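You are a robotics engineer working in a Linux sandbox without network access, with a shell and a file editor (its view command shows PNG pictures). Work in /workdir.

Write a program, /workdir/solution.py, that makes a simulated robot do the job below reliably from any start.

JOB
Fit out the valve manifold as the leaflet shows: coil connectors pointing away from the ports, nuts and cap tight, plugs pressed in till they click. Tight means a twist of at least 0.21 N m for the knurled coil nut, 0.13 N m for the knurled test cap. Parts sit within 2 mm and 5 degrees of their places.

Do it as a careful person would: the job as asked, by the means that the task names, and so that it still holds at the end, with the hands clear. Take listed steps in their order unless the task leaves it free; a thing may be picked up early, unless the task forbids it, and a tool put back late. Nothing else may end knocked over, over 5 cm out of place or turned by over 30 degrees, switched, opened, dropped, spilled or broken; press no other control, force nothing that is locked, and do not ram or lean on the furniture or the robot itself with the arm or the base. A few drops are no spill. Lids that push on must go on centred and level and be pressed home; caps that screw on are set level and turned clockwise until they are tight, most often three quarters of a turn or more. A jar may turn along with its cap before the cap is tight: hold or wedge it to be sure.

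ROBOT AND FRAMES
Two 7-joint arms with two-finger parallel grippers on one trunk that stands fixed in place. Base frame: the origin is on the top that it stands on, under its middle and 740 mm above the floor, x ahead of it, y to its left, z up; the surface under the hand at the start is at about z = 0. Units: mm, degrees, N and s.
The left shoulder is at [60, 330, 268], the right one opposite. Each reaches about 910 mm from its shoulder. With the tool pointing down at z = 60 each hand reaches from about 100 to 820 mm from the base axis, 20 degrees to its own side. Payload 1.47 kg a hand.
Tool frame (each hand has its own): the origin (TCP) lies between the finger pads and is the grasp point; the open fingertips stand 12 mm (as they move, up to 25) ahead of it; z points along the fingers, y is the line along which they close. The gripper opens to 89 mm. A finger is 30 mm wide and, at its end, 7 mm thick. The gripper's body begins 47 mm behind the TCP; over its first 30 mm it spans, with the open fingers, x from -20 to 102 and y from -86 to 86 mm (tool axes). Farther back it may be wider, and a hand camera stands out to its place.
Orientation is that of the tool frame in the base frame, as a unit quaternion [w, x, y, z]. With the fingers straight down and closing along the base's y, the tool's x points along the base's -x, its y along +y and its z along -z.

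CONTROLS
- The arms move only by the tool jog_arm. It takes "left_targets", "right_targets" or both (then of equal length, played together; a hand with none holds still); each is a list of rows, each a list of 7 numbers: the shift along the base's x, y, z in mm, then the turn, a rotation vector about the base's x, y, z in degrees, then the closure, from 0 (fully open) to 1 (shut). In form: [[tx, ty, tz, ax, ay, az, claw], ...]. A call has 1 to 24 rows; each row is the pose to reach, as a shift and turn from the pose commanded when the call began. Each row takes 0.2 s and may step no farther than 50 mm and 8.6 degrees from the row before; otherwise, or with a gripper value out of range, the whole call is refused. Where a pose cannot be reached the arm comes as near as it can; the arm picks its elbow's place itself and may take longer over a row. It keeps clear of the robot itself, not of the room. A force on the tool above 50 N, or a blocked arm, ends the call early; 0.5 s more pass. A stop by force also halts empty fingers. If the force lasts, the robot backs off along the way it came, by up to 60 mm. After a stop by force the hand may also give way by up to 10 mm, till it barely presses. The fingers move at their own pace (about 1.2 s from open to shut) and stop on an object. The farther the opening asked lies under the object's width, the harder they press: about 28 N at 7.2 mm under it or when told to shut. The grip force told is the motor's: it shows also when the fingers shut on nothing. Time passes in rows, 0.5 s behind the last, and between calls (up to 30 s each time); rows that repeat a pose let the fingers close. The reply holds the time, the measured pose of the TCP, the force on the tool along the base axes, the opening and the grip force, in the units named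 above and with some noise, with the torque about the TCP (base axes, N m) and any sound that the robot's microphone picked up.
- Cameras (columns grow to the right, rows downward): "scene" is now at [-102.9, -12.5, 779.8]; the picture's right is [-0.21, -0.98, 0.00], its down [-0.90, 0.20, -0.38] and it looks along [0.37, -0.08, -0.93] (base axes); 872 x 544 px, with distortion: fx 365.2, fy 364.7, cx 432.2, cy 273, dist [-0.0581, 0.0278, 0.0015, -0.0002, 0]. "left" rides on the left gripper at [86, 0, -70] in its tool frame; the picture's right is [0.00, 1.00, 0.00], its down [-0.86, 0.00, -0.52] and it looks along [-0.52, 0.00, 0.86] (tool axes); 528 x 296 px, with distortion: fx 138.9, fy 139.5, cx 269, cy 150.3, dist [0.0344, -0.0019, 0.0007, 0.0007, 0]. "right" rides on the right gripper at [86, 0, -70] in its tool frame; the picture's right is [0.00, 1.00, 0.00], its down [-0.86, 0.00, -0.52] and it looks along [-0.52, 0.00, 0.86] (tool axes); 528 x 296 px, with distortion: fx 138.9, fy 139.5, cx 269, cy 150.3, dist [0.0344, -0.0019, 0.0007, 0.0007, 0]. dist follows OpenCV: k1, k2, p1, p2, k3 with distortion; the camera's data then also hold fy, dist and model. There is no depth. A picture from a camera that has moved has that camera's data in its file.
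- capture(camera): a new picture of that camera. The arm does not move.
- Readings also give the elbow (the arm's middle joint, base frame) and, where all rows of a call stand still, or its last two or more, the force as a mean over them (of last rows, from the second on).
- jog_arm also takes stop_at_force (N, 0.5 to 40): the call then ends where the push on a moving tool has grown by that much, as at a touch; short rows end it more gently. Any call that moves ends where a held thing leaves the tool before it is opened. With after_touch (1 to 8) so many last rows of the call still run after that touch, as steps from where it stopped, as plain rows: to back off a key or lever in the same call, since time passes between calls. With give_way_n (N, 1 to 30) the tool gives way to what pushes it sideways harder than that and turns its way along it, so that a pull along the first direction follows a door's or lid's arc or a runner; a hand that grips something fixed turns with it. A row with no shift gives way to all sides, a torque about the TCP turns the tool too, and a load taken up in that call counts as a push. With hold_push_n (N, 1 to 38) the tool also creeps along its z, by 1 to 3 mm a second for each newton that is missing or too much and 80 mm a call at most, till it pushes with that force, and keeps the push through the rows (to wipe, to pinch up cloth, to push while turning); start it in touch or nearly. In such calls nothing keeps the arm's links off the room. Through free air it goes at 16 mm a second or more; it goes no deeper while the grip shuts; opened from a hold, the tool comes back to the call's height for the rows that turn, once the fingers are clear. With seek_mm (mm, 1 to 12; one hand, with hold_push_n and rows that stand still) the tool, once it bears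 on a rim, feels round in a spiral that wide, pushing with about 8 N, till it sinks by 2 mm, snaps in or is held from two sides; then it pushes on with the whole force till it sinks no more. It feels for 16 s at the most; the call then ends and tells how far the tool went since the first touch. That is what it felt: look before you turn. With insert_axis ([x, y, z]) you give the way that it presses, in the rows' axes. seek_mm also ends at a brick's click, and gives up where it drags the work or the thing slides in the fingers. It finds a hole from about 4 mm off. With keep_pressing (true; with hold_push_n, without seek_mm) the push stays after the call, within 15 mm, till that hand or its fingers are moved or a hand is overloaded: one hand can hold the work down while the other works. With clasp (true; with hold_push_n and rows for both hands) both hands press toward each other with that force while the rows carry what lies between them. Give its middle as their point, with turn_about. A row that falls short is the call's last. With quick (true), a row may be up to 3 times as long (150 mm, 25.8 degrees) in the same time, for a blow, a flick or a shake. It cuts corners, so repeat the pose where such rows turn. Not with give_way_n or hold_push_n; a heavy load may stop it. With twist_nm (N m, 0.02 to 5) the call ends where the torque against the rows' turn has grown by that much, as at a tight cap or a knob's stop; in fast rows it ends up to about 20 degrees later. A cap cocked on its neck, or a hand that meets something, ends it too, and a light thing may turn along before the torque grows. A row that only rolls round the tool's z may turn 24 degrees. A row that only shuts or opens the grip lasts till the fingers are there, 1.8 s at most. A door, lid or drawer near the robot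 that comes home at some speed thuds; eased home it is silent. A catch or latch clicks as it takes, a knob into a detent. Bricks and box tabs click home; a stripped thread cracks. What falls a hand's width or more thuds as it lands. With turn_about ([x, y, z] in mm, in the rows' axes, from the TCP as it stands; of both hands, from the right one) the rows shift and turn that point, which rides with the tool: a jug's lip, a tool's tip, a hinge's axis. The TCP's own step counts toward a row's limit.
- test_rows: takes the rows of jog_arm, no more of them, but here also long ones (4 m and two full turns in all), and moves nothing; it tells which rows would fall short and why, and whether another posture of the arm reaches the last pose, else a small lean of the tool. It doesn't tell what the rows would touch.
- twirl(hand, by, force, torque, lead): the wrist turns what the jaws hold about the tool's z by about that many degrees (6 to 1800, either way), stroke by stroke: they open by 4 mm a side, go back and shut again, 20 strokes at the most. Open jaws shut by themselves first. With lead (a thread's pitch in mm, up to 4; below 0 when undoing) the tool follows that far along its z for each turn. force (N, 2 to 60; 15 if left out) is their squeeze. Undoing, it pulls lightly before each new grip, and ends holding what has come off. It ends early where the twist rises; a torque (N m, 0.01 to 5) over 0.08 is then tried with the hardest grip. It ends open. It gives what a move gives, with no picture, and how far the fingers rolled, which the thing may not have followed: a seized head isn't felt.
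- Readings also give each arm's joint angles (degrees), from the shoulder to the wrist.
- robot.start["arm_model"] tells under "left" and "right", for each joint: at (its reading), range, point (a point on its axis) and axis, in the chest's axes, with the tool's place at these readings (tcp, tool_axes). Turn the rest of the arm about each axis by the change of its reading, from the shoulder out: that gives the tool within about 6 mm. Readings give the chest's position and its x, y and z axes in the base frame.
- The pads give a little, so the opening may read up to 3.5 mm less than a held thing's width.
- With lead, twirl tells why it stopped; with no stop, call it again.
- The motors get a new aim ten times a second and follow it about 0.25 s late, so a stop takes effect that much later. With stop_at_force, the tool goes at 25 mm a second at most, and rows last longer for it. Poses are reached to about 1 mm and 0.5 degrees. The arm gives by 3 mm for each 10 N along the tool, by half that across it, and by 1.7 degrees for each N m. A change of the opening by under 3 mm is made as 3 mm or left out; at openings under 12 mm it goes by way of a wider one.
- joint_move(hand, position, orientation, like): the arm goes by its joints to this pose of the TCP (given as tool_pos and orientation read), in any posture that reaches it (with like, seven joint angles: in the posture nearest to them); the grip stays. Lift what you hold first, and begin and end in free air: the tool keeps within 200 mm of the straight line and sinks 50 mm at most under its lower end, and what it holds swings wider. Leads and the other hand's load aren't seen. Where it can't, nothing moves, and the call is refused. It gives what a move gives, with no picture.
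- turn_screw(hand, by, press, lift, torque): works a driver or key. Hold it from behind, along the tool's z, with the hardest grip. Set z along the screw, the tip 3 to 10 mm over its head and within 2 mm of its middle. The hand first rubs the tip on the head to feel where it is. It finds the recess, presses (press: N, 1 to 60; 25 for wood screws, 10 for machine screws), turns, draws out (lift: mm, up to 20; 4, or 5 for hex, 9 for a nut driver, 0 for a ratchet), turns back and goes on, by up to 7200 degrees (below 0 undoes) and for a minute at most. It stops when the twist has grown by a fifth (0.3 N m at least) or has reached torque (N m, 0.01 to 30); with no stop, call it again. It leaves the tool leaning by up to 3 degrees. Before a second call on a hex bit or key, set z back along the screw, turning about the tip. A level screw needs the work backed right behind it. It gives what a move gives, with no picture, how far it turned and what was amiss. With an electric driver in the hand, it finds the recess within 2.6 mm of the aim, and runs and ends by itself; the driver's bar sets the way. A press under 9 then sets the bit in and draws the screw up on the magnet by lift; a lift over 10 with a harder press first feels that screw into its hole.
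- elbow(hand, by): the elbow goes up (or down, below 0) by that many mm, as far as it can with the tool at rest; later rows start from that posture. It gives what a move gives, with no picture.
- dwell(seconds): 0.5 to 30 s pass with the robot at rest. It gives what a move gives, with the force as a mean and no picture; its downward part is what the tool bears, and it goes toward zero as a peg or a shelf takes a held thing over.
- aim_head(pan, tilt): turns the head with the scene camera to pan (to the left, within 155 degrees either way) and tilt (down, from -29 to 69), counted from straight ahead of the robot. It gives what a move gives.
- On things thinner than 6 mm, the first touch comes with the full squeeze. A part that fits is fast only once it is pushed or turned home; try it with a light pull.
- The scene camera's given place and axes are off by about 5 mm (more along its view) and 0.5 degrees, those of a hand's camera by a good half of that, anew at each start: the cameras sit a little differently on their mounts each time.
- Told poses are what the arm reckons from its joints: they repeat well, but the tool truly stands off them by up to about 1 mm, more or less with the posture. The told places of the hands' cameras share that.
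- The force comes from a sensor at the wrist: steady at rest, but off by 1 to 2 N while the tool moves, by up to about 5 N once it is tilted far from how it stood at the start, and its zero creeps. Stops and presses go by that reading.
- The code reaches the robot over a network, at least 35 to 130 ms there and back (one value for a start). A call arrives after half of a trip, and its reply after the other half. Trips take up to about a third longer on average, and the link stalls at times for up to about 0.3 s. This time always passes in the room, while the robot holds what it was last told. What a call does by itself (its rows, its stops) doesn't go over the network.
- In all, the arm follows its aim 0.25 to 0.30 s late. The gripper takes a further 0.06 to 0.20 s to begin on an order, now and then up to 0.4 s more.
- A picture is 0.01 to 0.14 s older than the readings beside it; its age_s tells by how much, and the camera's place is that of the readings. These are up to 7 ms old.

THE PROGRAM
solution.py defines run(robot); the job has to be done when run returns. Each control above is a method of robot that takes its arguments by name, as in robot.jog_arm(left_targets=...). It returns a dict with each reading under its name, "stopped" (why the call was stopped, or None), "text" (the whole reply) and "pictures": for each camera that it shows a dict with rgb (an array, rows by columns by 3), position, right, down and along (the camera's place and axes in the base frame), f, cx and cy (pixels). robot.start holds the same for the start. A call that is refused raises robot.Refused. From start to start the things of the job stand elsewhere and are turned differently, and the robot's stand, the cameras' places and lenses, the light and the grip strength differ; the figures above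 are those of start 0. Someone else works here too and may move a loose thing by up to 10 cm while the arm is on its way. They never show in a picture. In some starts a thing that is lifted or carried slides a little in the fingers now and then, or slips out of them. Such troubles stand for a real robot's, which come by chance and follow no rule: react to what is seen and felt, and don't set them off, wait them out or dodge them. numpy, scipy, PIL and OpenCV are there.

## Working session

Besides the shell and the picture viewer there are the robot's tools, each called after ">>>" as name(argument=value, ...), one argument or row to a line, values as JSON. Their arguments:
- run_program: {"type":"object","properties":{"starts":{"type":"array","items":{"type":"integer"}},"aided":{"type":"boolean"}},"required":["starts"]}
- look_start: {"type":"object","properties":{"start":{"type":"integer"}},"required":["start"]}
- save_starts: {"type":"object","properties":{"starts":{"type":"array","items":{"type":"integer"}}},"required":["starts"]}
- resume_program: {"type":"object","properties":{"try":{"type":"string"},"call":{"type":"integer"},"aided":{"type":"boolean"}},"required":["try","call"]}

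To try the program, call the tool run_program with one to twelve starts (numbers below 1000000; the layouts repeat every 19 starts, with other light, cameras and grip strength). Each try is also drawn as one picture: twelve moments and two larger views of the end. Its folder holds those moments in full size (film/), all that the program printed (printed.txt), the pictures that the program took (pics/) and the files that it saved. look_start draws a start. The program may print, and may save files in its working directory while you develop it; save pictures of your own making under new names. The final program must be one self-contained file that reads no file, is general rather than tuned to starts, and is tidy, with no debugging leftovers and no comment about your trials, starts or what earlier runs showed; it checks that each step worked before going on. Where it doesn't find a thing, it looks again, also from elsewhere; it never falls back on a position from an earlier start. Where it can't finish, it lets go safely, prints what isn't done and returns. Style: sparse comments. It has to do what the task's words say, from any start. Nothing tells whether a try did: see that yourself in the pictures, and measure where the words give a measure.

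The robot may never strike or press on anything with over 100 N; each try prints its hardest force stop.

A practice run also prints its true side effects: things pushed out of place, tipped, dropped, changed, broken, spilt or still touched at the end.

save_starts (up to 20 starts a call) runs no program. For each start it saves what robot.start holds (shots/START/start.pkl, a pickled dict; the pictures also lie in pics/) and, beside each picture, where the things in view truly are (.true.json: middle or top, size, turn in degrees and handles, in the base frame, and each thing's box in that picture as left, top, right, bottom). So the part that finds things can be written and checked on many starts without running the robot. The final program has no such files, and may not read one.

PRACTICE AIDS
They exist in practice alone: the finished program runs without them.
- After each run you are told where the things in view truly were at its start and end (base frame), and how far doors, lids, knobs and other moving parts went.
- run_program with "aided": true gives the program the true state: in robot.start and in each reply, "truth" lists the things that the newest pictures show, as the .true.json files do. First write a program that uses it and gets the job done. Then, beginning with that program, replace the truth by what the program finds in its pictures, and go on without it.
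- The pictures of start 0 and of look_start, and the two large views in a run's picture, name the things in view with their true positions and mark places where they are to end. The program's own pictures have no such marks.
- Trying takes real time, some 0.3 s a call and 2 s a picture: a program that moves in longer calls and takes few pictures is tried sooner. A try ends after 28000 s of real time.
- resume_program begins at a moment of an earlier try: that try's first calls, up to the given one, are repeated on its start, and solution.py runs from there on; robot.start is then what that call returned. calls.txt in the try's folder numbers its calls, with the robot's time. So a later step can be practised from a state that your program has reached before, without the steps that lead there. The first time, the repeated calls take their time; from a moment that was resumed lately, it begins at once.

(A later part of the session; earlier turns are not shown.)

```bash
cd /workdir; cat src/b_vision.py
```

```text
@dataclass(frozen=True)
class Solid:
    """An upright prism with a rounded-rectangle section: centre, half sides, corner radius, heights."""
    x: float
    y: float
    a: float
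    b: float
    radius: float
    low: float
    high: float

    def vertices(self):
        around = heading(np.arange(7.5, 360, 15))
        ring = np.sign(around) * [self.a, self.b] + 1.006 * self.radius * around + [self.x, self.y]
        return np.vstack([np.c_[ring, np.full(len(ring), z)] for z in (self.low, self.high)])

    def distance(self, points):
        out = np.abs(points[..., :2] - [self.x, self.y]) - [self.a, self.b]
        side = norm(np.maximum(out, 0)) + np.minimum(out.max(-1), 0) - self.radius
        return np.maximum(side, np.maximum(points[..., 2] - self.high, self.low - points[..., 2]))


def cylinder(radius, low, high, x=0.0, y=0.0):
    return Solid(x, y, 0, 0, radius, low, high)


STEMS = [(26.0, y) for y in (62.0, 0.0, -62.0)]
PORTS = [(-32.0, y) for y in (74.0, 39.0, -39.0, -74.0)]
TEST_POINT = (-32.0, 0.0)
DECK = 34.5
SHAPES = {
    'coil': [Solid(0, 0, 9, 9, 10, 0, 44), Solid(22.5, 0, 4, 13, 0.5, 10, 37)],
    'nut': [cylinder(14, 0, 16)],
    'cap': [cylinder(11, 0, 19)],
    'plug': [cylinder(8, 0, 9), cylinder(11.5, 9, 11), cylinder(7.5, 11, 23)],
    'manifold': [Solid(0, 0, 70, 115, 0, 0, 3), Solid(0, 0, 53, 93, 2, 3, DECK), cylinder(7, DECK, 63, *TEST_POINT),
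                 *(cylinder(6.5, DECK, 97, *stem) for stem in STEMS)],
    'leaflet': [Solid(50, y, 50, 70, 0, z, z + 102) for y in (-140, 0, 140) for z in (0, 102, 204)],
    'column': [cylinder(78, 0, 12), *(cylinder(52, z, z + 100) for z in (0, 100, 200))],
    'shoulder': [cylinder(125, 200, 420)],
    'mast': [cylinder(49, 0, 48), cylinder(42, 48, 90), Solid(-5, 0, 76, 26, 0, 84, 112), cylinder(42, 65, 120, -88),
             *(cylinder(30, z, z + 80, 0.3 * (70 - z)) for z in range(110, 600, 80))],
}
FALLEN = {
    'coil': [tipped(-90), tipped(180), tipped(90, 'x'), tipped(-90, 'x')],
    'nut': [tipped(90), tipped(180)],
    'cap': [tipped(90), tipped(180)],
    'plug': [tipped(69), tipped(108), tipped(180)],
}
LEAFLET_INK = [(-195, -58, 25, 107), (-40, 90, 35, 85), (-30, 65, 85, 118), (102, 192, 168, 200), (-35, 195, 280, 298),
               (-190, -110, 190, 240)]
PINS = Solid(32, 0, 6, 9, 0, 17, 32)
KINDS = {'grey': ('nut', 'coil'), 'green': ('coil',), 'yellow': ('plug', 'cap'), 'red': ('plug',), 'blue': ('plug',)}


@dataclass(eq=False)
class Thing:
    kind: str
    origin: np.ndarray
    axes: np.ndarray = field(default_factory=lambda: np.eye(3))
    colour: str = 'grey'
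    score: float = 0.0
    grain: float = 9.0

    @property
    def height(self):
        return SHAPES[self.kind][-1 if self.kind == 'plug' else 0].high

    @property
    def centre(self):
        return self.to_world([0, 0, self.height / 2])

    @property
    def yaw(self):
        return bearing(self.axes[:, 0])

    @property
    def upright(self):
        return self.axes[2, 2] > 0.98

    @property
    def round(self):
        """True if it looks the same however it is turned on the table."""
        return self.kind != 'coil' and abs(self.axes[2, 2]) > 0.98

    @property
    def lowest(self):
        return np.vstack(self.hulls())[:, 2].min()

    def to_world(self, points):
        return self.origin + np.asarray(points) @ self.axes.T

    def to_own(self, points):
        return (points - self.origin) @ self.axes

    def placed(self, origin, axes):
        """A copy of a thing that is given in the frame with this origin and these axes."""
        return Thing(self.kind, origin + axes @ self.origin, axes @ self.axes, self.colour)

    def relative(self, origin, axes):
        return self.placed(-origin @ axes, axes.T)

    def moved(self, twist):
        """A copy shifted by twist[:3] and turned about its middle by the rotation vector twist[3:]."""
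        turn, centre = Rotation.from_rotvec(twist[3:], degrees=True).as_matrix(), self.centre
        return Thing(self.kind, centre + twist[:3] + turn @ (self.origin - centre), turn @ self.axes, self.colour)

    def spun(self, yaw):
        return self.moved(np.r_[0, 0, 0, 0, 0, yaw])

    def hulls(self):
        return [self.to_world(solid.vertices()) for solid in SHAPES[self.kind]]

    def distance(self, points):
        own = self.to_own(points)
        return np.min([solid.distance(own) for solid in SHAPES[self.kind] + [PINS] * (self.kind == 'coil')], 0)


class View:
    """A picture with its camera; pixels behind known obstacles are marked as blocked."""

    def __init__(self, picture, error=np.zeros(6), screens=()):
        self.picture, self.error = picture, error
        self.origin, self.axes = self.camera(error)
        rgb = picture['rgb'].astype(np.float32) + 1
        self.rgb = rgb / np.median(rgb[:len(rgb) * 2 // 3].reshape(-1, 3), 0).astype(np.float32)
        self.shade = self.rgb.min(2)
        self.blocked = np.zeros(rgb.shape[:2], np.uint8)
        for vertices in screens:
            ahead = vertices[(vertices - self.origin) @ self.axes[:, 2] > 5]
            if len(ahead) > 2:
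                cv2.fillConvexPoly(self.blocked, cv2.convexHull(self.project(ahead).round().astype(np.int32)), 1)
        self.blocked = cv2.dilate(self.blocked, np.ones((3, 3), np.uint8))

    def camera(self, error):
        axes = np.c_[self.picture['right'], self.picture['down'], self.picture['along']]
        return self.picture['position'] + axes @ error[:3], axes @ Rotation.from_rotvec(error[3:], degrees=True).as_matrix()

    def project(self, points, error=None):
        origin, axes = (self.origin, self.axes) if error is None else self.camera(self.error + error)
        local = (points - origin) @ axes
        depth = np.maximum(local[..., 2], 1.0)
        x, y = local[..., 0] / depth, local[..., 1] / depth
        k1, k2, p1, p2, k3 = self.picture['dist']
        r = np.minimum(x * x + y * y, 6.0)
        gain = 1 + r * (k1 + r * (k2 + r * k3))
        u = x * gain + np.clip(2 * p1 * x * y + p2 * (r + 2 * x * x), -0.1, 0.1)
        v = y * gain + np.clip(p1 * (r + 2 * y * y) + 2 * p2 * x * y, -0.1, 0.1)
        pixels = np.stack([self.picture['f'] * u + self.picture['cx'], self.picture['fy'] * v + self.picture['cy']], -1)
        return np.clip(pixels, -5000, 5000)

    def grain(self, point):
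        """Millimetres to the pixel at this point."""
        return max((point - self.origin) @ self.axes[:, 2], 0.6 * norm(point - self.origin)) / self.picture['f']

    def covers(self, points):
        return norm(points[..., :2] - self.origin[:2]) < 1.5 * self.origin[2]

    def open_at(self, pixels):
        u, v = np.moveaxis(pixels.round().astype(int), -1, 0)
        rows, columns = self.blocked.shape
        inside = (u > 1) & (v > 1) & (u < columns - 2) & (v < rows - 2)
        return inside & (self.blocked[np.clip(v, 0, rows - 1), np.clip(u, 0, columns - 1)] == 0)

    def warp(self, points):
        pixels = self.project(points).astype(np.float32)
        return cv2.remap(self.rgb, pixels, None, cv2.INTER_LINEAR, borderMode=cv2.BORDER_REPLICATE), self.open_at(pixels)

    def edges(self, pixels, normals, signs, reach):
        """The strongest step along each normal: brighter outside for sign 1, darker for -1, either for 0."""
        steps = np.arange(-reach - 0.6, reach + 0.61, 0.2)
        line = pixels[:, None] + steps[:, None] * normals[:, None]
        profile = map_coordinates(self.shade, [line[..., 1], line[..., 0]], order=3, mode='nearest')
        rise = (profile[:, 6:] - profile[:, :-6]) / np.maximum(profile.max(1, keepdims=True), 0.3)
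        rise = np.where(signs[:, None] == 0, np.abs(rise), rise * signs[:, None])
        best = rise.argmax(1)
        good = (rise.max(1) > 0.08) & (best > 0) & (best < rise.shape[1] - 1) & self.open_at(pixels)
        return pixels + steps[3:-3][best, None] * normals, good


def circle(x, y, z, radius, count):
    around = np.c_[heading(np.arange(count) * 360 / count), np.zeros(count)]
    return np.array([x, y, z]) + radius * around, around


def mark_normals(view, points, outward):
    """Picture normals of level edges, given by their points and outward directions."""
    pixels = view.project(points)
    along = view.project(points + 0.1 * np.cross([0, 0, 1.0], outward)) - pixels
    normals = along[:, ::-1] * [1, -1] / np.maximum(norm(along), 1e-9)[:, None]
    return normals * np.sign(((view.project(points + 0.1 * outward) - pixels) * normals).sum(1))[:, None]


def outline(view, thing):
    """Points of the thing on its visible edges, with their picture normals and signs."""
    rims = []
    for vertices in thing.hulls():
        pixels = view.project(vertices).astype(np.float32)
        order = cv2.convexHull(pixels, returnPoints=False)[:, 0]
        rims.append((vertices[order], pixels[order]))
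    points, normals = [], []
    for vertices, pixels in rims:
        sides = np.roll(pixels, -1, 0) - pixels
        run = np.r_[0, np.cumsum(np.maximum(norm(sides), 1e-6))]
        marks = (np.arange(48) + 0.5) * run[-1] / 48
        index = np.searchsorted(run, marks) - 1
        share = ((marks - run[index]) / np.diff(run)[index])[:, None]
        spots = pixels[index] + share * sides[index]
        free = [all(cv2.pointPolygonTest(other, tuple(spot), True) < -0.4 for _, other in rims if other is not pixels)
                for spot in spots.tolist()]
        points.append((vertices[index] * (1 - share) + np.roll(vertices, -1, 0)[index] * share)[free])
        normals.append((sides[index][:, ::-1] * [1, -1] / np.diff(run)[index, None])[free])
    signs = [np.ones(sum(map(len, points)))]
    if thing.kind == 'coil' and thing.axes[2, 2] > 0.9:
        for radius, sign in ((11.7, -1), (7.2, 1)):
            ring, outward = circle(0, 0, 44, radius, 16)
            points.append(thing.to_world(ring))
            normals.append(mark_normals(view, points[-1], outward @ thing.axes.T))
            signs.append(np.full(16, sign))
    return np.vstack(points), np.vstack(normals), np.concatenate(signs)


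def fit(views, thing, reaches=(5.0, 3.0, 1.5)):
    """Slides the thing over the table until its outline lies on the edges in the pictures."""
    moves = np.eye(6)[[0, 1] if thing.round else [0, 1, 5]]
    for reach in reaches:
        matches = []
        for view in views:
            points, normals, signs = outline(view, thing)
            found, good = view.edges(view.project(points), normals, signs, max(reach / view.grain(thing.centre), 1.3))
            matches.append((view, thing.to_own(points[good]), found[good], normals[good]))

        def misfit(amounts):
            trial = thing.moved(amounts @ moves)
            gaps = [((view.project(trial.to_world(own)) - found) * normals).sum(1) for view, own, found, normals in matches]
            return np.concatenate([*gaps, 0.02 * amounts])

        thing = thing.moved(least_squares(misfit, np.zeros(len(moves)), loss='cauchy', f_scale=max(reach / 4, 0.4),
                                          max_nfev=8).x @ moves)
    return thing


def colour_name(tint):
    red, green, blue = tint / max(tint)
    leads = {'red': red - green - 0.3, 'yellow': min(red, green) - blue - 0.2,
             'blue': blue - max(red, green) - 0.16, 'green': green - max(red, blue) - 0.08}
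    return next((name for name, lead in leads.items() if lead > 0), 'grey')


def faces(view, thing):
    """The thing's faces in painting order, each with a label: 1 side, 2 end, 3 metal, 4 bore, 5 pins."""
    eye, layers = thing.to_own(view.origin), []
    for solid in sorted(SHAPES[thing.kind], key=lambda solid: -solid.distance(eye)):
        vertices = solid.vertices()
        layers.append((vertices, 1))
        if not solid.low < eye[2] < solid.high:
            layers.append((np.split(vertices, 2)[int(eye[2] > solid.high)], 2))
    if thing.kind == 'coil':
        if not 0 < eye[2] < 44:
            z = 44.0 * (eye[2] > 0)
            layers += [(circle(0, 0, z, 11.7, 20)[0], 3), (circle(0, 0, z, 7.2, 16)[0], 4)]
        layers.insert(len(layers) * int(eye[0] > 27), (Solid(32, 0, 5, 4, 0, 20, 31).vertices(), 5))
    return [(thing.to_world(points), label) for points, label in layers]


def appraise(view, thing):
    """How much of the picture around the thing a flat-shaded drawing of it explains, and the thing's tint."""
    centre = thing.centre
    ray = (centre - view.origin) / norm(centre - view.origin)
    across = np.cross(ray, view.axes[:, 1])
    frame = np.array([across, np.cross(ray, across)]) / norm(across)
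    step = 1.25 if thing.kind == 'coil' else 0.6
    offsets = np.stack(np.meshgrid(*[np.arange(-40, 41)] * 2), -1)
    rgb, seen = view.warp(centre + step * offsets @ frame)

    def paint(layers):
        canvas = np.zeros((243, 243), np.uint8)
        for vertices, label in layers:
            rays = vertices - view.origin
            flat = (rays * (norm(centre - view.origin) / (rays @ ray))[:, None]) @ frame.T * 3 / step + 121
            cv2.fillConvexPoly(canvas, cv2.convexHull((16 * flat).round().astype(np.int32)), label, shift=4)
        return canvas

    def soft(mask, blur):
        return cv2.GaussianBlur(cv2.resize(mask.astype(np.float32), (81, 81), interpolation=cv2.INTER_AREA), (0, 0), blur)

    labels, blur = paint(faces(view, thing)), 0.65 * view.grain(centre) / step
    regions = [soft(labels == label, blur) for label in range(1, 6)]
    table = 1 - sum(regions)
    footprint = paint([(vertices * [1, 1, 0] + [0, 0, thing.origin[2] * thing.upright], 1) for vertices in thing.hulls()])
    body = table < 0.5
    window = seen & (norm(offsets) < 40) & (cv2.distanceTransform((~body).astype(np.uint8), cv2.DIST_L2, 3) < 13)
    if (body & window).sum() < 0.6 * body.sum() or (~body & window).sum() < 250:
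        return 0.0, np.ones(3)
    basis = np.stack([table, *regions, table * soft(footprint, 6), table * offsets[..., 0] / 40,
                      table * offsets[..., 1] / 40], -1)[window]
    colours = np.linalg.solve(basis.T @ basis + 0.01 * np.eye(9), basis.T @ rgb[window])
    error = np.abs(rgb[window] - basis @ colours).sum() / np.abs(rgb[window] - np.median(rgb[window & ~body], 0)).sum()
    areas = basis[:, 1:3].sum(0)
    tint = areas @ colours[1:3] / areas.sum() / np.maximum(colours[0], 0.05)
    return (1 - error) * (tint.min() < 0.85), np.maximum(tint, 0.01)


def rate(views, thing):
    marks = [appraise(view, thing) for view in views]
    thing.score = float(np.mean([score for score, _ in marks]))
    thing.colour = colour_name(marks[-1][1])
    thing.grain = min(view.grain(thing.centre) for view in views)
    return thing


def resting(kind, axes, view, spot):
    """A thing of this kind lying on the table, its middle seen where the spot is."""
    thing = Thing(kind, np.zeros(3), axes)
    lift = thing.centre[2] - thing.lowest
    ray = spot - view.origin
    return thing.moved(np.r_[view.origin + ray * (lift - view.origin[2]) / ray[2] - thing.centre, 0, 0, 0])


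def under_ring(view, coil):
    """The coil moved so that its bright top ring lies on the best such ring nearby."""
    offsets = np.stack(np.meshgrid(*[np.arange(-44.0, 45)] * 2), -1)
    shade = view.warp(coil.to_world([0, 0, 44]) + offsets @ np.eye(2, 3))[0].min(2)
    radius = norm(offsets[24:-24, 24:-24])
    ring, bore, body = (cv2.filter2D(shade, -1, (mask / mask.sum()).astype(np.float32))
                        for mask in (abs(radius - 9.5) < 2, radius < 5, abs(radius - 16) < 2))
    contrast = (2 * ring - bore - body - np.maximum(bore, body)) - 9 * (norm(offsets) > 26)
    return coil.moved(np.r_[offsets.reshape(-1, 2)[contrast.argmax()], 0, 0, 0, 0])


def identify(view, spot, kinds, upset):
    """The part that best explains the spot; the kinds in upset may also lie on a side or on their heads."""
    guesses = []
    for kind in kinds:
        first = rate([view], resting(kind, np.eye(3), view, spot))
        if first.score < 0.25 or kind not in KINDS[first.colour]:
            continue
        for axes in [np.eye(3)] + FALLEN[kind] * (kind in upset):
            first = resting(kind, axes, view, spot)
            if kind == 'coil' and first.upright:
                first = under_ring(view, first)
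            starts = [rate([view], first.spun(yaw)) for yaw in range(0, 1 if first.round else 360, 18)]
            guesses += [rate([view], fit([view], thing)) for thing in sorted(starts, key=lambda thing: -thing.score)[:4]]
    return max((thing for thing in guesses if thing.kind in KINDS[thing.colour]), key=lambda thing: thing.score, default=None)


def table_grid(z, step):
    return np.stack([*np.meshgrid(np.arange(-110, 570, step), np.arange(-800, 800, step), indexing='ij')], -1) \
        @ np.eye(2, 3) + [0, 0, z]


def blobs(view):
    """Spots that are darker than the table around them, each with the kinds that its size allows."""
    grid = table_grid(10, 2.5)
    rgb, seen = view.warp(grid)
    seen &= view.covers(grid)
    coarse = np.clip(rgb[::3, ::3] * 120, 1, 255).astype(np.uint8)
    coarse[~seen[::3, ::3]] = np.median(coarse[seen[::3, ::3]], 0) if seen.sum() > 99 else 120
    table = cv2.resize(cv2.medianBlur(coarse, 25), rgb.shape[1::-1]) / 120
    dark = (np.clip((0.9 - (rgb / table).min(2)) / 0.18, 0, 1) * seen).astype(np.float32)
    spots = []
    for sigma, window, kinds in ((3.2, 9, ('nut', 'cap', 'plug')), (7.5, 19, ('coil',))):
        if 'coil' in kinds:
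            dark = cv2.morphologyEx(dark, cv2.MORPH_CLOSE, np.ones((5, 5), np.uint8))
        depth = cv2.GaussianBlur(dark, (0, 0), sigma) - cv2.GaussianBlur(dark, (0, 0), 2.5 * sigma)
        peaks = (depth > 0.27) & (depth == cv2.dilate(depth, np.ones((window, window), np.uint8)))
        spots += [(spot, kinds) for spot in grid[peaks]]
    return spots


def find_parts(view, upset=()):
    found = [identify(view, spot, kinds, upset) for spot, kinds in blobs(view)]
    parts = []
    for thing in sorted((thing for thing in found if thing and thing.score > 0.5), key=lambda thing: -thing.score):
        if all(other.distance(thing.centre) > 4 and thing.distance(other.centre) > 4 for other in parts):
            parts.append(thing)
    return parts


def find_manifold(view):
    """Rough pose of the manifold from its dark ports and the dark mat under it, with a score."""
    step, maps = 2.5, []
    for z in (3, DECK):
        rgb, seen = view.warp(table_grid(z, step))
        maps.append((np.clip((0.6 - rgb.max(2)) / 0.25, 0, 1) * seen).astype(np.float32))
    offsets = step * np.stack(np.meshgrid(*[np.arange(-62, 63)] * 2, indexing='ij'), -1)
    best = (-1.0, None)
    for yaw in range(0, 360, 4):
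        own = offsets @ spin(yaw)[:2, :2]
        mat, deck = (np.abs(own) - [70, 115]).max(-1), (np.abs(own) - [55, 95]).max(-1)
        port = np.min([norm(own - port) for port in PORTS], 0)
        masks = (((mat < -2) & (deck > 2), (mat > 3) & (mat < 16)), (port < 7, (port > 11) & (deck < -3)))
        score = sum(cv2.filter2D(dark, -1, (on / on.sum() - off / off.sum()).astype(np.float32))
                    for dark, (on, off) in zip(maps, masks))
        if score.max() > best[0]:
            where = np.unravel_index(score.argmax(), score.shape)
            best = (score.max(), Thing('manifold', table_grid(0, step)[where], spin(yaw)))
    best[1].score = float(best[0])
    return best[1]


def find_leaflet(view):
    """Pose of the leaning leaflet from the large dark pictures printed on it, with a score."""
    sheet = np.stack(np.meshgrid(np.arange(-900, 901, 6.0), np.arange(6, 300, 6.0)), -1) @ np.eye(3)[1:]
    across, up = np.moveaxis(sheet[:, 115:186, 1:], -1, 0)
    paper = np.ones(across.shape, np.float32)
    for right, left, low, high in LEAFLET_INK:
        paper[(across > right) & (across < left) & (up > low) & (up < high)] = 0
    best = Thing('leaflet', np.zeros(3), score=-1.0)
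    for yaw in range(-15, 16, 3):
        axes = Rotation.from_euler('ZY', [yaw, 27], degrees=True).as_matrix()
        for x in range(360, 680, 6):
            rgb, seen = view.warp([x, 0, 0] + sheet @ axes.T)
            match = cv2.matchTemplate(np.where(seen, np.minimum(rgb.min(2), 0.8), 0.7), paper, cv2.TM_CCOEFF_NORMED)[0]
            if match.max() > best.score:
                best = Thing('leaflet', [x, 0, 0] + axes[:, 1] * (6 * match.argmax() - 690), axes, score=match.max())
    return best


def manifold_marks():
    """Level edges of the manifold: points, outward directions and signs."""
    marks = [(*circle(*port, DECK, 9, 20), 1) for port in PORTS]
    marks += [(*circle(*stem, 97, 5, 12), 0) for stem in STEMS] + [(*circle(*TEST_POINT, 62.7, 5, 12), 0)]
    for half, z, sign in (((54.5, 94.5), DECK, -1), ((70, 115), 3, 1)):
        for outward in np.array([(1, 0), (-1, 0), (0, 1), (0, -1)]):
            along = np.linspace(-0.85, 0.85, 16)[:, None] * np.abs(outward[::-1])
            marks.append((np.c_[(outward + along) * half, np.full(16, z)], np.tile([*outward, 0], (16, 1)), sign))
    return (np.vstack([m[0] for m in marks]), np.vstack([m[1] for m in marks]),
            np.concatenate([np.full(len(m[0]), m[2]) for m in marks]))


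def fit_manifold(views, manifold, reach=3, calibrate=False):
    """Fits the manifold's pose, and if asked the camera's mounting error, to the pictures."""
    points, outward, signs = manifold_marks()
    values = np.r_[np.zeros(7), manifold.origin[:2], manifold.yaw]
    stiffness = np.r_[0.3, 0.3, 0.2, 2, 2, 2, 3] * (1 if calibrate else 1000)

    def placed(values):
        return Thing('manifold', np.r_[values[7:9], 0], spin(values[9]))

    for reach in (*range(reach, 1, -1), 1.5, 1.5):
        thing, matches = placed(values), []
        world = thing.to_world(points)
        for view in views:
            rays = thing.to_own(view.origin) - points
            at_deck = points + rays * ((DECK - points[:, 2]) / rays[:, 2])[:, None]
            hidden = (points[:, 2] < 10) & ((np.abs(at_deck[:, :2]) - [55, 95]).max(1) < 3)
            normals = mark_normals(view, world, outward @ thing.axes.T)
            found, good = view.edges(view.project(world, values[:6]), normals, signs, reach)
            matches.append((view, good & ~hidden, found, normals))

        def misfit(values):
            world = placed(values).to_world(points)
            gaps = [(((view.project(world, values[:6]) - found) * normals).sum(1) + values[6] * signs)[good]
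                    for view, good, found, normals in matches]
            return np.concatenate([*gaps, np.repeat(values[:7] * stiffness / 4, 16)])

        result = least_squares(misfit, values, loss='cauchy', f_scale=reach / 5, max_nfev=12)
        values = result.x
    manifold = placed(values)
    manifold.score = float((np.abs(result.fun[:-112]) < 0.5).sum() / len(views))
    return manifold, values[:6]


def hand_solids(width):
    """Corner points of the hand's convex pieces in the tool frame."""
    def block(*levels):
        return np.array([(x, y, z) for xs, ys, z in levels for x in xs for y in ys], float)

    half, tip, knuckle = width / 2, fingertip(width), 60 + 0.3 * width
    pieces = [block(((-20, 37), (-51, 51), -47), ((-20, 37), (-51, 51), -75)),
              block(((-60, 45), (-51, 51), -75), ((-60, 45), (-51, 51), -150)),
              block(((72, 110), (-20, 20), -62), ((40, 110), (-20, 20), -100))]
    for side in (-1, 1):
        def span(inner, outer):
            return side * inner, side * outer
        pieces += [block(((-15, 15), span(half, half + 7), tip), ((-15, 15), span(half, half + 8), tip - 40)),
                   block(((-10, 10), span(half, half + 13), tip - 9), ((-13, 13), span(half, half + 17), tip - 45)),
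                   block(((-16, 16), span(half, half + 19), tip - 42), ((-18, 18), span(half, knuckle), -45),
                         ((-18, 18), span(half, knuckle), -65))]
    return pieces


@lru_cache
def hand_points(width):
    """Points all over the hand and the wrist in the tool frame."""
    clouds = [circle(0, 0, z, 55, 16)[0] for z in range(-300, -150, 30)]
    for index, piece in enumerate(hand_solids(width)):
        levels = piece.reshape(-1, 2, 2, 3)
        counts = (np.ptp(piece, axis=0)[[2, 0, 1]] / (14 if index < 3 else 6)).astype(int) + 2
        grid = np.indices(counts).reshape(3, -1).T / (counts - 1)
        skin = grid[(grid % 1 == 0).any(1)] * (np.array(levels.shape[:3]) - 1)
        clouds.append(np.stack([map_coordinates(levels[..., i], skin.T, order=1) for i in range(3)], -1))
    return np.vstack(clouds)
```

```bash
cd /workdir; cat src/c_arm.py
```

```text
class Arm:
    def __init__(self, robot, side):
        self.robot, self.side = robot, side
        self.sign = 1 if side == 'left' else -1
        self.state = robot.start
        self.model = robot.start['arm_model'][side]
        self.shoulder = np.add(robot.start['chest position'], self.model['point'][0])
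        self.base = self.shoulder[:2]
        self.opening = self.width
        self.camera_error = np.zeros(6)
        self.parked = False
        self.heard = ''
        self.held = None

    def read(self, name):
        return np.array(self.state[f'{self.side}_{name}'], float)

    @property
    def position(self):
        return self.read('tool_pos')

    @property
    def axes(self):
        return Rotation.from_quat(np.roll(self.read('orientation'), -1)).as_matrix()

    @property
    def width(self):
        return float(self.read('width'))

    @property
    def force(self):
        mean = self.state.get(f'{self.side}_mean force')
        return self.read('ft_force') if mean is None else np.array(mean, float)

    @property
    def pose(self):
        yaw, tilt, _ = Rotation.from_matrix(self.axes @ DOWN).as_euler('ZYX', degrees=True)
        rough = 180 + self.sign * self.read('joint angles')[6]
        swing = rough + wrap(yaw - bearing(self.position[:2] - self.base) - rough)
        return np.r_[self.position, swing, tilt]

    @property
    def load(self):
        return self.held.placed(self.position, self.axes)

    @property
    def claw(self):
        return float(np.clip(1 - (self.opening - 1) / 87.8, 0, 1))

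    def yaw(self, poses):
        return poses[..., 3] + bearing(poses[..., :2] - self.base)

    def frame(self, pose):
        return pose[:3], tool_axes(self.yaw(pose), pose[4])

    def poses(self, positions, yaws, tilt):
        swings = (yaws - bearing(positions[..., :2] - self.base)) % 360
        return np.concatenate([positions, np.stack(np.broadcast_arrays(swings, tilt), -1)], -1)

    def span(self, poses):
        """Distance from the shoulder to the wrist."""
        along = tool_axes(self.yaw(poses), poses[:, 4])[:, :, 2]
        back = self.shoulder - poses[:, :3] + 247 * along
        ahead = (back * along).sum(1)
        return np.hypot(ahead, np.maximum(norm(back - ahead[:, None] * along) - 76, 0))

    def hulls(self):
        return [self.position + piece @ self.axes.T for piece in hand_solids(self.width)]

    def call(self, name, **arguments):
        self.state = getattr(self.robot, name)(**arguments)
        self.heard += str(self.state.get('heard') or '')
        self.parked = False
        return self.state['stopped']

    def jog(self, rows, **options):
        return self.call('jog_arm', **{f'{self.side}_targets': np.asarray(rows, float).tolist()}, **options)

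    def shift(self, offset, step=45.0, **options):
        """Moves by an offset from the commanded pose and settles."""
        count = int(np.clip(np.ceil(norm(offset) / step), 1, 22))
        shares = np.minimum(np.arange(1, count + 3) / count, 1)
        return self.jog([[*(share * np.asarray(offset)), 0, 0, 0, self.claw] for share in shares], **options)

    def turn(self, angle, pivot=None, step=23.5, **options):
        """Turns about the upright line through the TCP, or through the pivot, once the fingers are set."""
        if pivot is not None:
            step, options['turn_about'] = min(step, 8.2), [*(pivot[:2] - self.position[:2]), 0]
        angles = np.linspace(0, angle, int(np.ceil(abs(angle) / step)) + 1)
        return self.jog([[0, 0, 0, 0, 0, turn, self.claw] for turn in [*angles, angle]], **options)

    def grip(self, opening, offset=None):
        """Sets the fingers, after a small shift if one is given."""
        rows = [] if offset is None else [[*offset, 0, 0, 0, self.claw]] * 2
        if opening != self.opening:
            self.opening = opening
            self.jog(rows + [[*(np.zeros(3) if offset is None else offset), 0, 0, 0, self.claw]])

    def sample(self, waypoints, step=44.0):
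        """Poses along the waypoints, no more than one row apart."""
        poses, last = [], self.pose
        for pose in np.asarray(waypoints, float):
            if poses and np.allclose(pose, last):
                continue
            fine = last + np.linspace(0, 1, 21)[:, None] * (pose - last)
            turn = 20 * np.abs(np.diff(np.unwrap(self.yaw(fine), period=360))).max()
            count = int(max(norm(pose[:3] - last[:3]) / step, np.hypot(turn, pose[4] - last[4]) / 7.6)) + 1
            poses += [last + (pose - last) * (i + 1) / count for i in range(count)]
            last = pose
        return np.array(poses)

    def rows(self, poses, position, axes):
        turns = Rotation.from_matrix(tool_axes(self.yaw(poses), poses[:, 4]) @ axes.T).as_rotvec(degrees=True)
        for i in range(1, len(turns)):
            other = turns[i] * (1 - 360 / max(norm(turns[i]), 1e-6))
            if norm(other - turns[i - 1]) < norm(turns[i] - turns[i - 1]):
                turns[i] = other
        return np.c_[poses[:, :3] - position, turns, np.full(len(poses), self.claw)]

    def follow(self, waypoints, step=44.0, **options):
        """Runs through the waypoints; True if the hand got to the last one."""
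        poses = self.sample(waypoints, step)
        poses = np.vstack([poses, poses[-1]])
        position, axes = self.position, self.axes
        for part in np.array_split(poses, np.ceil(len(poses) / 22)):
            if self.jog(self.rows(part, position, axes), **options):
                return False
            position, axes = self.frame(part[-1])
        error = self.pose - poses[-1]
        return norm(error[:3]) < 3 and norm(error[3:]) < 3

    def can_follow(self, waypoints):
        poses = self.sample(waypoints)
        keep = np.unique(np.linspace(0, len(poses) - 1, 24).round().astype(int))
        rows = self.rows(poses, self.position, self.axes)[keep]
        try:
            return 'fall short' not in self.robot.test_rows(**{f'{self.side}_targets': rows.tolist()})['text']
        except self.robot.Refused:
            return False

    def route(self, goal):
        """Waypoints up, along the lane between the bases and the leaflet, and down to the goal."""
        start, goal = self.pose, np.asarray(goal, float)
        height = max(TRAVEL_Z, min(start[2], goal[2]))
        over_start, over_goal = start.copy(), goal.copy()
        over_start[2], over_goal[2] = max(start[2], height), max(goal[2], height)
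        if norm(goal[:2] - start[:2]) < 130 and norm(goal[3:] - start[3:]) < 25:
            return [over_start, over_goal, goal]
        first, last = (np.r_[pose[:4], np.clip(pose[4], -30, 28)] for pose in (over_start, over_goal))
        lane = [np.r_[np.clip(pose[0], *LANE), pose[1:]] for pose in (first, last)]
        return [over_start, first, *lane, last, over_goal, goal]

    def rise(self):
        if self.position[2] < TRAVEL_Z - 5:
            self.shift([0, 0, TRAVEL_Z - self.position[2]])

    def travel(self, goal):
        return self.follow(self.route(goal))

    def straighten(self):
        """Brings the elbow back above the line from the base to the hand."""
        joints = self.read('joint angles')
        if self.read('elbow')[2] < 480 or abs(joints[4]) > 25:
            pose = self.pose
            like = [-self.sign * bearing(pose[:2] - self.base), -10, 0, 120, 0, 70, self.sign * (pose[3] - 180)]
            try:
                self.call('joint_move', hand=self.side, position=self.position.tolist(),
                          orientation=self.read('orientation').tolist(), like=[float(q) for q in like])
            except self.robot.Refused:
                pass

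    def park(self):
        if not self.parked:
            self.travel([LANE[0], self.base[1] + 310 * self.sign, 250, 180, 0])
            self.straighten()
            self.parked = True
```

```bash
cd /workdir; cat src/d_bench.py
```

```text
@dataclass(frozen=True)
class Handling:
    """Gripped width, fingertip height over the foot, play on letting go, foot height when home and on entering."""
    width: float
    fingertips: float
    play: float
    seat: float
    entry: float
    thread: float = 0.0
    torque: float = 0.0

    @property
    def opening(self):
        return self.width + 16

    @property
    def release(self):
        return self.width + self.play


HANDLING = {
    'coil': Handling(38, 22, 8, 43, 97),
    'nut': Handling(28, 3, 7, 87, 97, thread=7.8, torque=0.21),
    'cap': Handling(22, 3, 7, 51.3, 63, thread=6.2, torque=0.13),
    'plug': Handling(15, 12.5, 4, 26, DECK),
}
OVER_CONNECTOR = 38.0
LEAFLET_STEPS = [
    *(('coil', colour, stem) for colour, stem in zip(('grey', 'green', 'grey'), STEMS)),
    *(('nut', 'grey', stem) for stem in STEMS),
    ('cap', 'yellow', TEST_POINT),
    *(('plug', colour, port) for colour, port in zip(('red', 'blue', 'yellow', 'yellow'), PORTS)),
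]
# Distances that the hand needs from each kind of thing, and that it would like to have.
CLEARANCE = {'leaflet': (0, 40), 'column': (1, 30), 'shoulder': (0, 30), 'mast': (3, 25), 'manifold': (1, 6)}
TILTS = (0, -12, -20, -25, -30, -38, 15, 28)


def hinge(part):
    """The level line about which a fallen part tips toward upright, and the angle to its next rest."""
    up = part.axes[2]
    goal = np.eye(3)[0 if up[2] < -0.5 or (part.kind == 'coil' and abs(up[1]) > 0.5) else 2]
    line = np.cross(goal, up)
    return part.axes @ line / norm(line), min(np.degrees(np.arccos(goal @ up)), 95)


def handling_of(part):
    if part.upright:
        return HANDLING[part.kind]
    return replace(HANDLING[part.kind], width=round(np.ptp(np.vstack(part.hulls()) @ hinge(part)[0])))


class Bench:
    """What is known of the table, and the ways of looking at it."""

    def __init__(self, robot):
        self.robot = robot
        self.arms = [Arm(robot, 'left'), Arm(robot, 'right')]
        self.furniture = [Thing('mast', np.zeros(3)), *(Thing('column', np.r_[arm.base, 0]) for arm in self.arms)]
        self.manifold = None
        self.loose, self.filled, self.doubted = [], [], []
        self.upset = set()

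    @property
    def fixtures(self):
        return self.furniture + [self.manifold]

    @property
    def fitted(self):
        return [self.on_manifold(seat) for seat in self.filled]

    def on_manifold(self, seat):
        return seat.placed(self.manifold.origin, self.manifold.axes)

    def use(self, arm):
        for other in self.arms:
            if other is not arm:
                other.park()

    def view(self, arm=None, screens=None):
        camera = arm.side if arm else 'scene'
        picture = self.robot.capture(camera=camera)['pictures'][camera]
        hulls = [hull for thing in (self.fixtures + self.fitted if screens is None else screens) for hull in thing.hulls()]
        for other in self.arms:
            hulls += [hull for index, hull in enumerate(other.hulls()) if other is not arm or index not in (1, 2)]
        return View(picture, arm.camera_error if arm else np.zeros(6), hulls)

    def overviews(self, screens=None):
        self.use(None)
        for pan in (0, 45, -45):
            self.robot.aim_head(pan=pan, tilt=64)
            yield self.view(screens=screens)

    def locate_manifold(self):
        for view in self.overviews(self.furniture):
            manifold = find_manifold(view)
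            if manifold.score > 0.7:
                self.manifold = fit_manifold([view], manifold)[0]
                return view
        raise Failure('the manifold was not found')

    def survey(self):
        leaflet = find_leaflet(self.locate_manifold())
        self.furniture += [leaflet] * bool(leaflet.score > 0.3)
        self.note(self.view())
        self.manifold = max((self.calibrate(arm) for arm in self.arms), key=lambda thing: thing.score)

    def calibrate(self, arm):
        """Learns how the hand camera sits on its mount by looking at the manifold from several sides."""
        for _ in range(2):
            self.use(arm)
            x, y = np.clip(self.manifold.origin[0] + 55, *LANE), self.manifold.origin[1]
            views = []
            for z, swing in ((TRAVEL_Z, 180), (TRAVEL_Z, 280), (140, 230), (140, 130), (TRAVEL_Z, 80)):
                arm.follow([[x, y, z, swing, 0]] if views else arm.route([x, y, z, swing, 0]))
                views.append(self.view(arm, self.furniture))
            manifold, arm.camera_error = fit_manifold(views, self.manifold, 7, calibrate=True)
            if manifold.score > 60:
                return manifold
            self.locate_manifold()
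        raise Failure(f'the {arm.side} hand camera does not see the manifold')

    def track_manifold(self, arm):
        """Measures the manifold anew from where the hand is; it can slide on the table."""
        view = self.view(arm, self.fitted + [arm.load])
        seen = max((fit_manifold([view], self.manifold, reach)[0] for reach in (3, 7)), key=lambda thing: thing.score)
        if seen.score < 40:
            raise Mishap('the manifold is not where it was')
        self.manifold = seen

    def plausible(self, part):
        return (-70 < part.centre[0] < 560 and abs(part.centre[1]) < 780
                and all(thing.distance(part.centre) > 6 for thing in self.fixtures))

    def note(self, view):
        """Brings the list of loose parts up to date with a picture; the closer look counts."""
        fresh = [part for part in find_parts(view, self.upset) if self.plausible(part)]
        for part in fresh:
            if any(norm(part.centre - old.centre) < 20 and part.grain > 0.85 * old.grain for old in self.doubted):
                part.score *= 0.6
        kept = []
        for part in self.loose:
            grain = view.grain(part.centre)
            visible = view.open_at(view.project(part.centre)) and view.covers(part.centre)
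            confirmed = not part.upright and any(norm(part.centre - new.centre) < 10 for new in fresh)
            if not visible or grain > max(1.25 * part.grain, 0 if confirmed else 2.0):
                kept.append(part)
        self.loose = kept + [part for part in fresh if all(norm(part.centre - old.centre) > 22 for old in kept)]

    def matching(self, seat, score=0.0):
        return [part for part in self.loose if (part.kind, part.colour) == (seat.kind, seat.colour) and part.score > score]

    def lookouts(self):
        """Takes one new look after another, with the head and with the hands."""
        yield next(self.overviews())
        for arm in sorted(self.arms, key=lambda arm: norm(arm.base - self.manifold.origin[:2])):
            self.use(arm)
            for x, y, swing in ((150, 690, 180), (330, 480, 180), (380, 150, 240), (230, 0, 180)):
                arm.travel([x, y * arm.sign, 280, 180 + (swing - 180) * arm.sign, 0])
                yield self.view(arm)
        yield from self.overviews()

    def search(self, seat):
        """Lists of loose parts that could go on this seat: known ones, those of further looks, doubtful ones."""
        sure = 0.7 if seat.colour == 'grey' and seat.kind not in self.upset else 0.55
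        yield self.matching(seat, sure)
        for view in self.lookouts():
            self.note(view)
            yield self.matching(seat, sure)
        self.upset.add(seat.kind)
        yield self.matching(seat)


@dataclass
class Move:
    cost: float
    arm: Arm = None
    part: Thing = None
    pick: np.ndarray = None
    place: np.ndarray = None
    stroke: float = 0.0
    home: bool = False


def cheapest(moves):
    return min(moves, key=lambda move: move.cost, default=Move(np.inf))


class Planner:
    """Chooses the arm and the hand poses that take a part to its place with the most room to spare."""

    def __init__(self, bench):
        self.bench = bench
        self.tested = []

    @staticmethod
    def grasps(arm, thing, tilt):
        handling = HANDLING[thing.kind]
        yaws, heights = bearing(thing.origin[:2] - arm.base) + np.linspace(*SWING, 21), np.full(21, handling.fingertips)
        if thing.kind == 'coil':
            yaws, heights = thing.yaw + np.array([0, 180, 90, 270]), np.repeat([handling.fingertips, OVER_CONNECTOR], 2)
        pinch = np.array([-0.15 * tilt, 0, fingertip(handling.width)])
        heights = heights + (15 - abs(pinch[0])) * abs(heading(tilt)[1])
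        positions = thing.origin + np.outer(heights, [0, 0, 1]) - tool_axes(yaws, tilt) @ pinch
        return arm.poses(positions, yaws, tilt)

    def costs(self, arm, poses, opening, part):
        span, off_middle = arm.span(poses), np.abs(poses[:, 3] - 180) / (180 - SWING[0])
        costs = (np.maximum(150 - span, 0) / 30) ** 2 + (np.maximum(span - 600, 0) / 30) ** 2 + 0.2 * off_middle ** 4
        costs[(span < 100) | (span > 650) | (off_middle > 1.04)] = np.inf
        for tested_arm, pose, reached in self.tested:
            if tested_arm is arm and not reached:
                costs += np.where(self.alike(poses, pose), np.inf, 0.4 * (norm(poses[:, :3] - pose[:3]) < 25))
        live = np.isfinite(costs)
        if not live.any():
            return costs
        axes = tool_axes(arm.yaw(poses[live]), poses[live, 4])
        points = poses[live, None, :3] + hand_points(opening) @ axes.transpose(0, 2, 1)
        costs[live] += np.where(points[..., 2].min(1) < 0.5, np.inf, 0)
        shoulders = [Thing('shoulder', np.r_[other.base, 0]) for other in self.bench.arms if other is not arm]
        fitted = self.bench.fitted
        for thing in self.bench.fixtures + shoulders + fitted + self.bench.loose:
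            least, ample = CLEARANCE.get(thing.kind, (0.5, 4) if thing in fitted else (1.5, 14))
            if thing is part or thing.distance(poses[:, :3]).min() > (350 if thing.kind in CLEARANCE else 180):
                continue
            top = max(hull[:, 2].max() for hull in thing.hulls())
            low = points[:, points[..., 2].min(0) < top + ample]
            gap = thing.distance(low).min(1, initial=np.inf)
            costs[live] += np.where(gap < least, np.inf, 1.5 * np.clip((ample - gap) / (ample - least), 0, 1) ** 2)
        return costs

    @staticmethod
    def alike(poses, pose):
        apart = np.abs(poses - pose)
        return (norm(apart[..., :3]) < 20) & (apart[..., 3] < 22) & (apart[..., 4] < 4)

    def options(self, thing, part, seated=False):
        """For each arm and tilt: the poses at the thing, their costs, and the stroke that turning is free for."""
        handling, table = HANDLING[thing.kind], {}
        for arm in self.bench.arms:
            for tilt in TILTS:
                poses, stroke = self.grasps(arm, thing, tilt), 0.0
                costs = self.costs(arm, poses, handling.release if seated else handling.opening, part)
                if seated and handling.thread:
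                    strokes = np.zeros(len(poses))
                    for i in range(1, len(poses)):
                        free = max(costs[i - 1:i + 1]) < costs.min() + 1.5
                        strokes[i] = free * (strokes[i - 1] + poses[i, 3] - poses[i - 1, 3])
                    stroke = strokes.max()
                    costs = np.where((strokes == stroke) & (stroke > 50), costs.min() + 60 / max(stroke, 1), np.inf)
                if thing.kind == 'coil':
                    costs[2:] += np.inf if seated or abs(tilt) > 15 else 0.5 + 0.04 * abs(tilt)
                lean = (0.15 if handling.thread else 0.06) if seated else 0.012
                table[arm, tilt] = poses, costs + lean * abs(tilt), stroke
        return table

    @staticmethod
    def pair(part, picks, places):
        moves = []
        for (arm, tilt), (poses, costs, _) in picks.items():
            goals, goal_costs, stroke = places[arm, tilt]
            totals = costs[:, None] + goal_costs + 0.25 * arm.parked
            if part.kind == 'coil':
                totals[~np.eye(4, dtype=bool)] = np.inf
            totals += 0.0003 * np.abs(poses[:, None, 3] - goals[:, 3])
            i, j = np.unravel_index(totals.argmin(), totals.shape)
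            moves.append(Move(totals[i, j], arm, part, poses[i], goals[j], stroke))
        return cheapest(moves)

    def spots(self, part):
        """Some free places on the table."""
        grid = np.array([(x, y, 0.0) for x in range(220, 400, 40) for y in range(-480, 481, 30)])
        things = [thing for thing in self.bench.fixtures + self.bench.loose if thing is not part]
        room = np.min([thing.distance(grid + [0, 0, 2]) for thing in things], 0)
        merit = np.minimum(room, 75) - 0.03 * norm(grid - part.origin * [1, 1, 0]) - 0.05 * np.abs(grid[:, 1])
        spots = []
        for _ in range(3 if part.upright else 5):
            spots.append(grid[merit.argmax()])
            merit[norm(grid - spots[-1]) < 130] = -np.inf
        return np.array(spots)

    def transfer(self, parts, seat):
        """The cheapest move of an upright part to the seat, or to a free spot where it can be gripped anew."""
        places = self.options(seat, None, seated=True)
        picks = {part: self.options(part, part) for part in parts}
        moves = [replace(cheapest(self.pair(part, picks[part], places) for part in parts), home=True)]

        def least(table):
            return min(costs.min() for _, costs, _ in table.values())

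        part = min(parts, key=lambda part: least(picks[part]))
        if moves[0].cost > least(picks[part]) + least(places) + 1.1:
            for spot in self.spots(part):
                for yaw in (0,) if part.round else (0, 90, -90):
                    there = self.options(Thing(part.kind, spot, spin(yaw)), part)
                    moves.append(self.pair(part, picks[part], there))
                    moves[-1].cost += 0.8 + self.pair(part, there, places).cost
        return cheapest(moves)

    @staticmethod
    def clasp(arm, part, yaw, tilt, end):
        """The pose that grips a fallen part as deeply as the table allows at both tilts, and that depth."""
        frames, offsets = (tool_axes(yaw, tilt), tool_axes(yaw, end)), np.linspace(-10, 10, 21)
        turned = part.moved(np.r_[0, 0, 0, (end - tilt) * frames[0][:, 1]])
        heights = part.centre[2] - 2, turned.centre[2] - turned.lowest + 3
        depths = np.min([(height - 15 * abs(axes[2, 0]) - offsets * axes[2, 0]) / -axes[2, 2]
                         for height, axes in zip(heights, frames)], 0).clip(None, 8)
        i = (depths - 0.1 * np.abs(offsets)).argmax()
        position = part.centre - frames[0] @ [offsets[i], 0, fingertip(handling_of(part).width) - depths[i]]
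        return arm.poses(position, yaw, tilt), depths[i]

    @staticmethod
    def landings(arm, held, tilt, spots):
        """Poses at this tilt that put the held thing down on the spots."""
        axes = tool_axes(0, tilt)
        height = max(-held.placed(np.zeros(3), axes).lowest, 2 + 15 * abs(axes[2, 0]) - 25 * axes[2, 2])
        yaws = (bearing(spots[:, :2] - arm.base)[:, None] + np.linspace(*SWING, 11)).ravel()
        positions = (np.repeat(spots, 11, 0) - tool_axes(yaws, tilt) @ held.centre) * [1, 1, 0] + [0, 0, height]
        return arm.poses(positions, yaws, tilt)

    def tumble(self, part):
        """The cheapest move that tips a fallen part toward upright, or takes it to where that can be done."""
        (line, angle), opening, spots = hinge(part), handling_of(part).opening, self.spots(part)
        leans = [(low, low + angle) for low in (-38, -30, -22) if low + angle < 61]
        ways = [(bearing(line) - 90 + turn, leans) for turn in (range(0, 360, 45) if part.round else (0,))]
        ways += [(yaw + 180, [lean[::-1] for lean in leans]) for yaw, _ in ways]
        moves = []
        for arm in self.bench.arms:
            for yaw, leans in ways:
                for tilt, end in [*leans, (0, 0), (-25, -25)]:
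                    pick, depth = self.clasp(arm, part, yaw, tilt, end)
                    cost = self.costs(arm, pick[None], opening, part)[0] + (0.15 * (8 - depth) if end != tilt else 4)
                    if cost < cheapest(moves).cost:
                        places = self.landings(arm, part.relative(*arm.frame(pick)), end, spots)
                        totals = cost + self.costs(arm, places, opening, part)
                        if end == tilt:
                            totals += self.costs(arm, places + [0, 0, 8, 0, leans[0][0] - tilt], opening, part)
                        moves.append(Move(totals.min(), arm, part, pick, places[totals.argmin()]))
        return cheapest(moves)

    def reaches(self, arm, pose, stroke=0.0):
        for tested_arm, tested, reached in self.tested:
            if tested_arm is arm and self.alike(pose, tested):
                return reached
        reached = arm.can_follow([*arm.route(pose), pose - [0, 0, 0, stroke, 0]])
        self.tested.append((arm, pose, reached))
        return reached

    def plan(self, parts, seat):
        """The next move that brings one of the parts nearer to the seat, or None."""
        upright = [part for part in parts if part.upright]
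        for _ in range(24):
            move = self.transfer(upright, seat) if upright else Move(np.inf)
            if np.isinf(move.cost):
                move = cheapest(self.tumble(part) for part in parts if not part.upright)
            if np.isinf(move.cost):
                return None
            self.bench.use(move.arm)
            if self.reaches(move.arm, move.pick) and self.reaches(move.arm, move.place, move.stroke):
                return move
        return None

    def aside(self, arm):
        """A pose that puts what the hand holds down on a free spot."""
        poses = self.landings(arm, arm.held, arm.pose[4], self.spots(arm.load))
        costs = self.costs(arm, poses, handling_of(arm.load).opening, None)
        return next((pose for pose in poses[costs.argsort()[:8]] if self.reaches(arm, pose)), poses[costs.argmin()])
```

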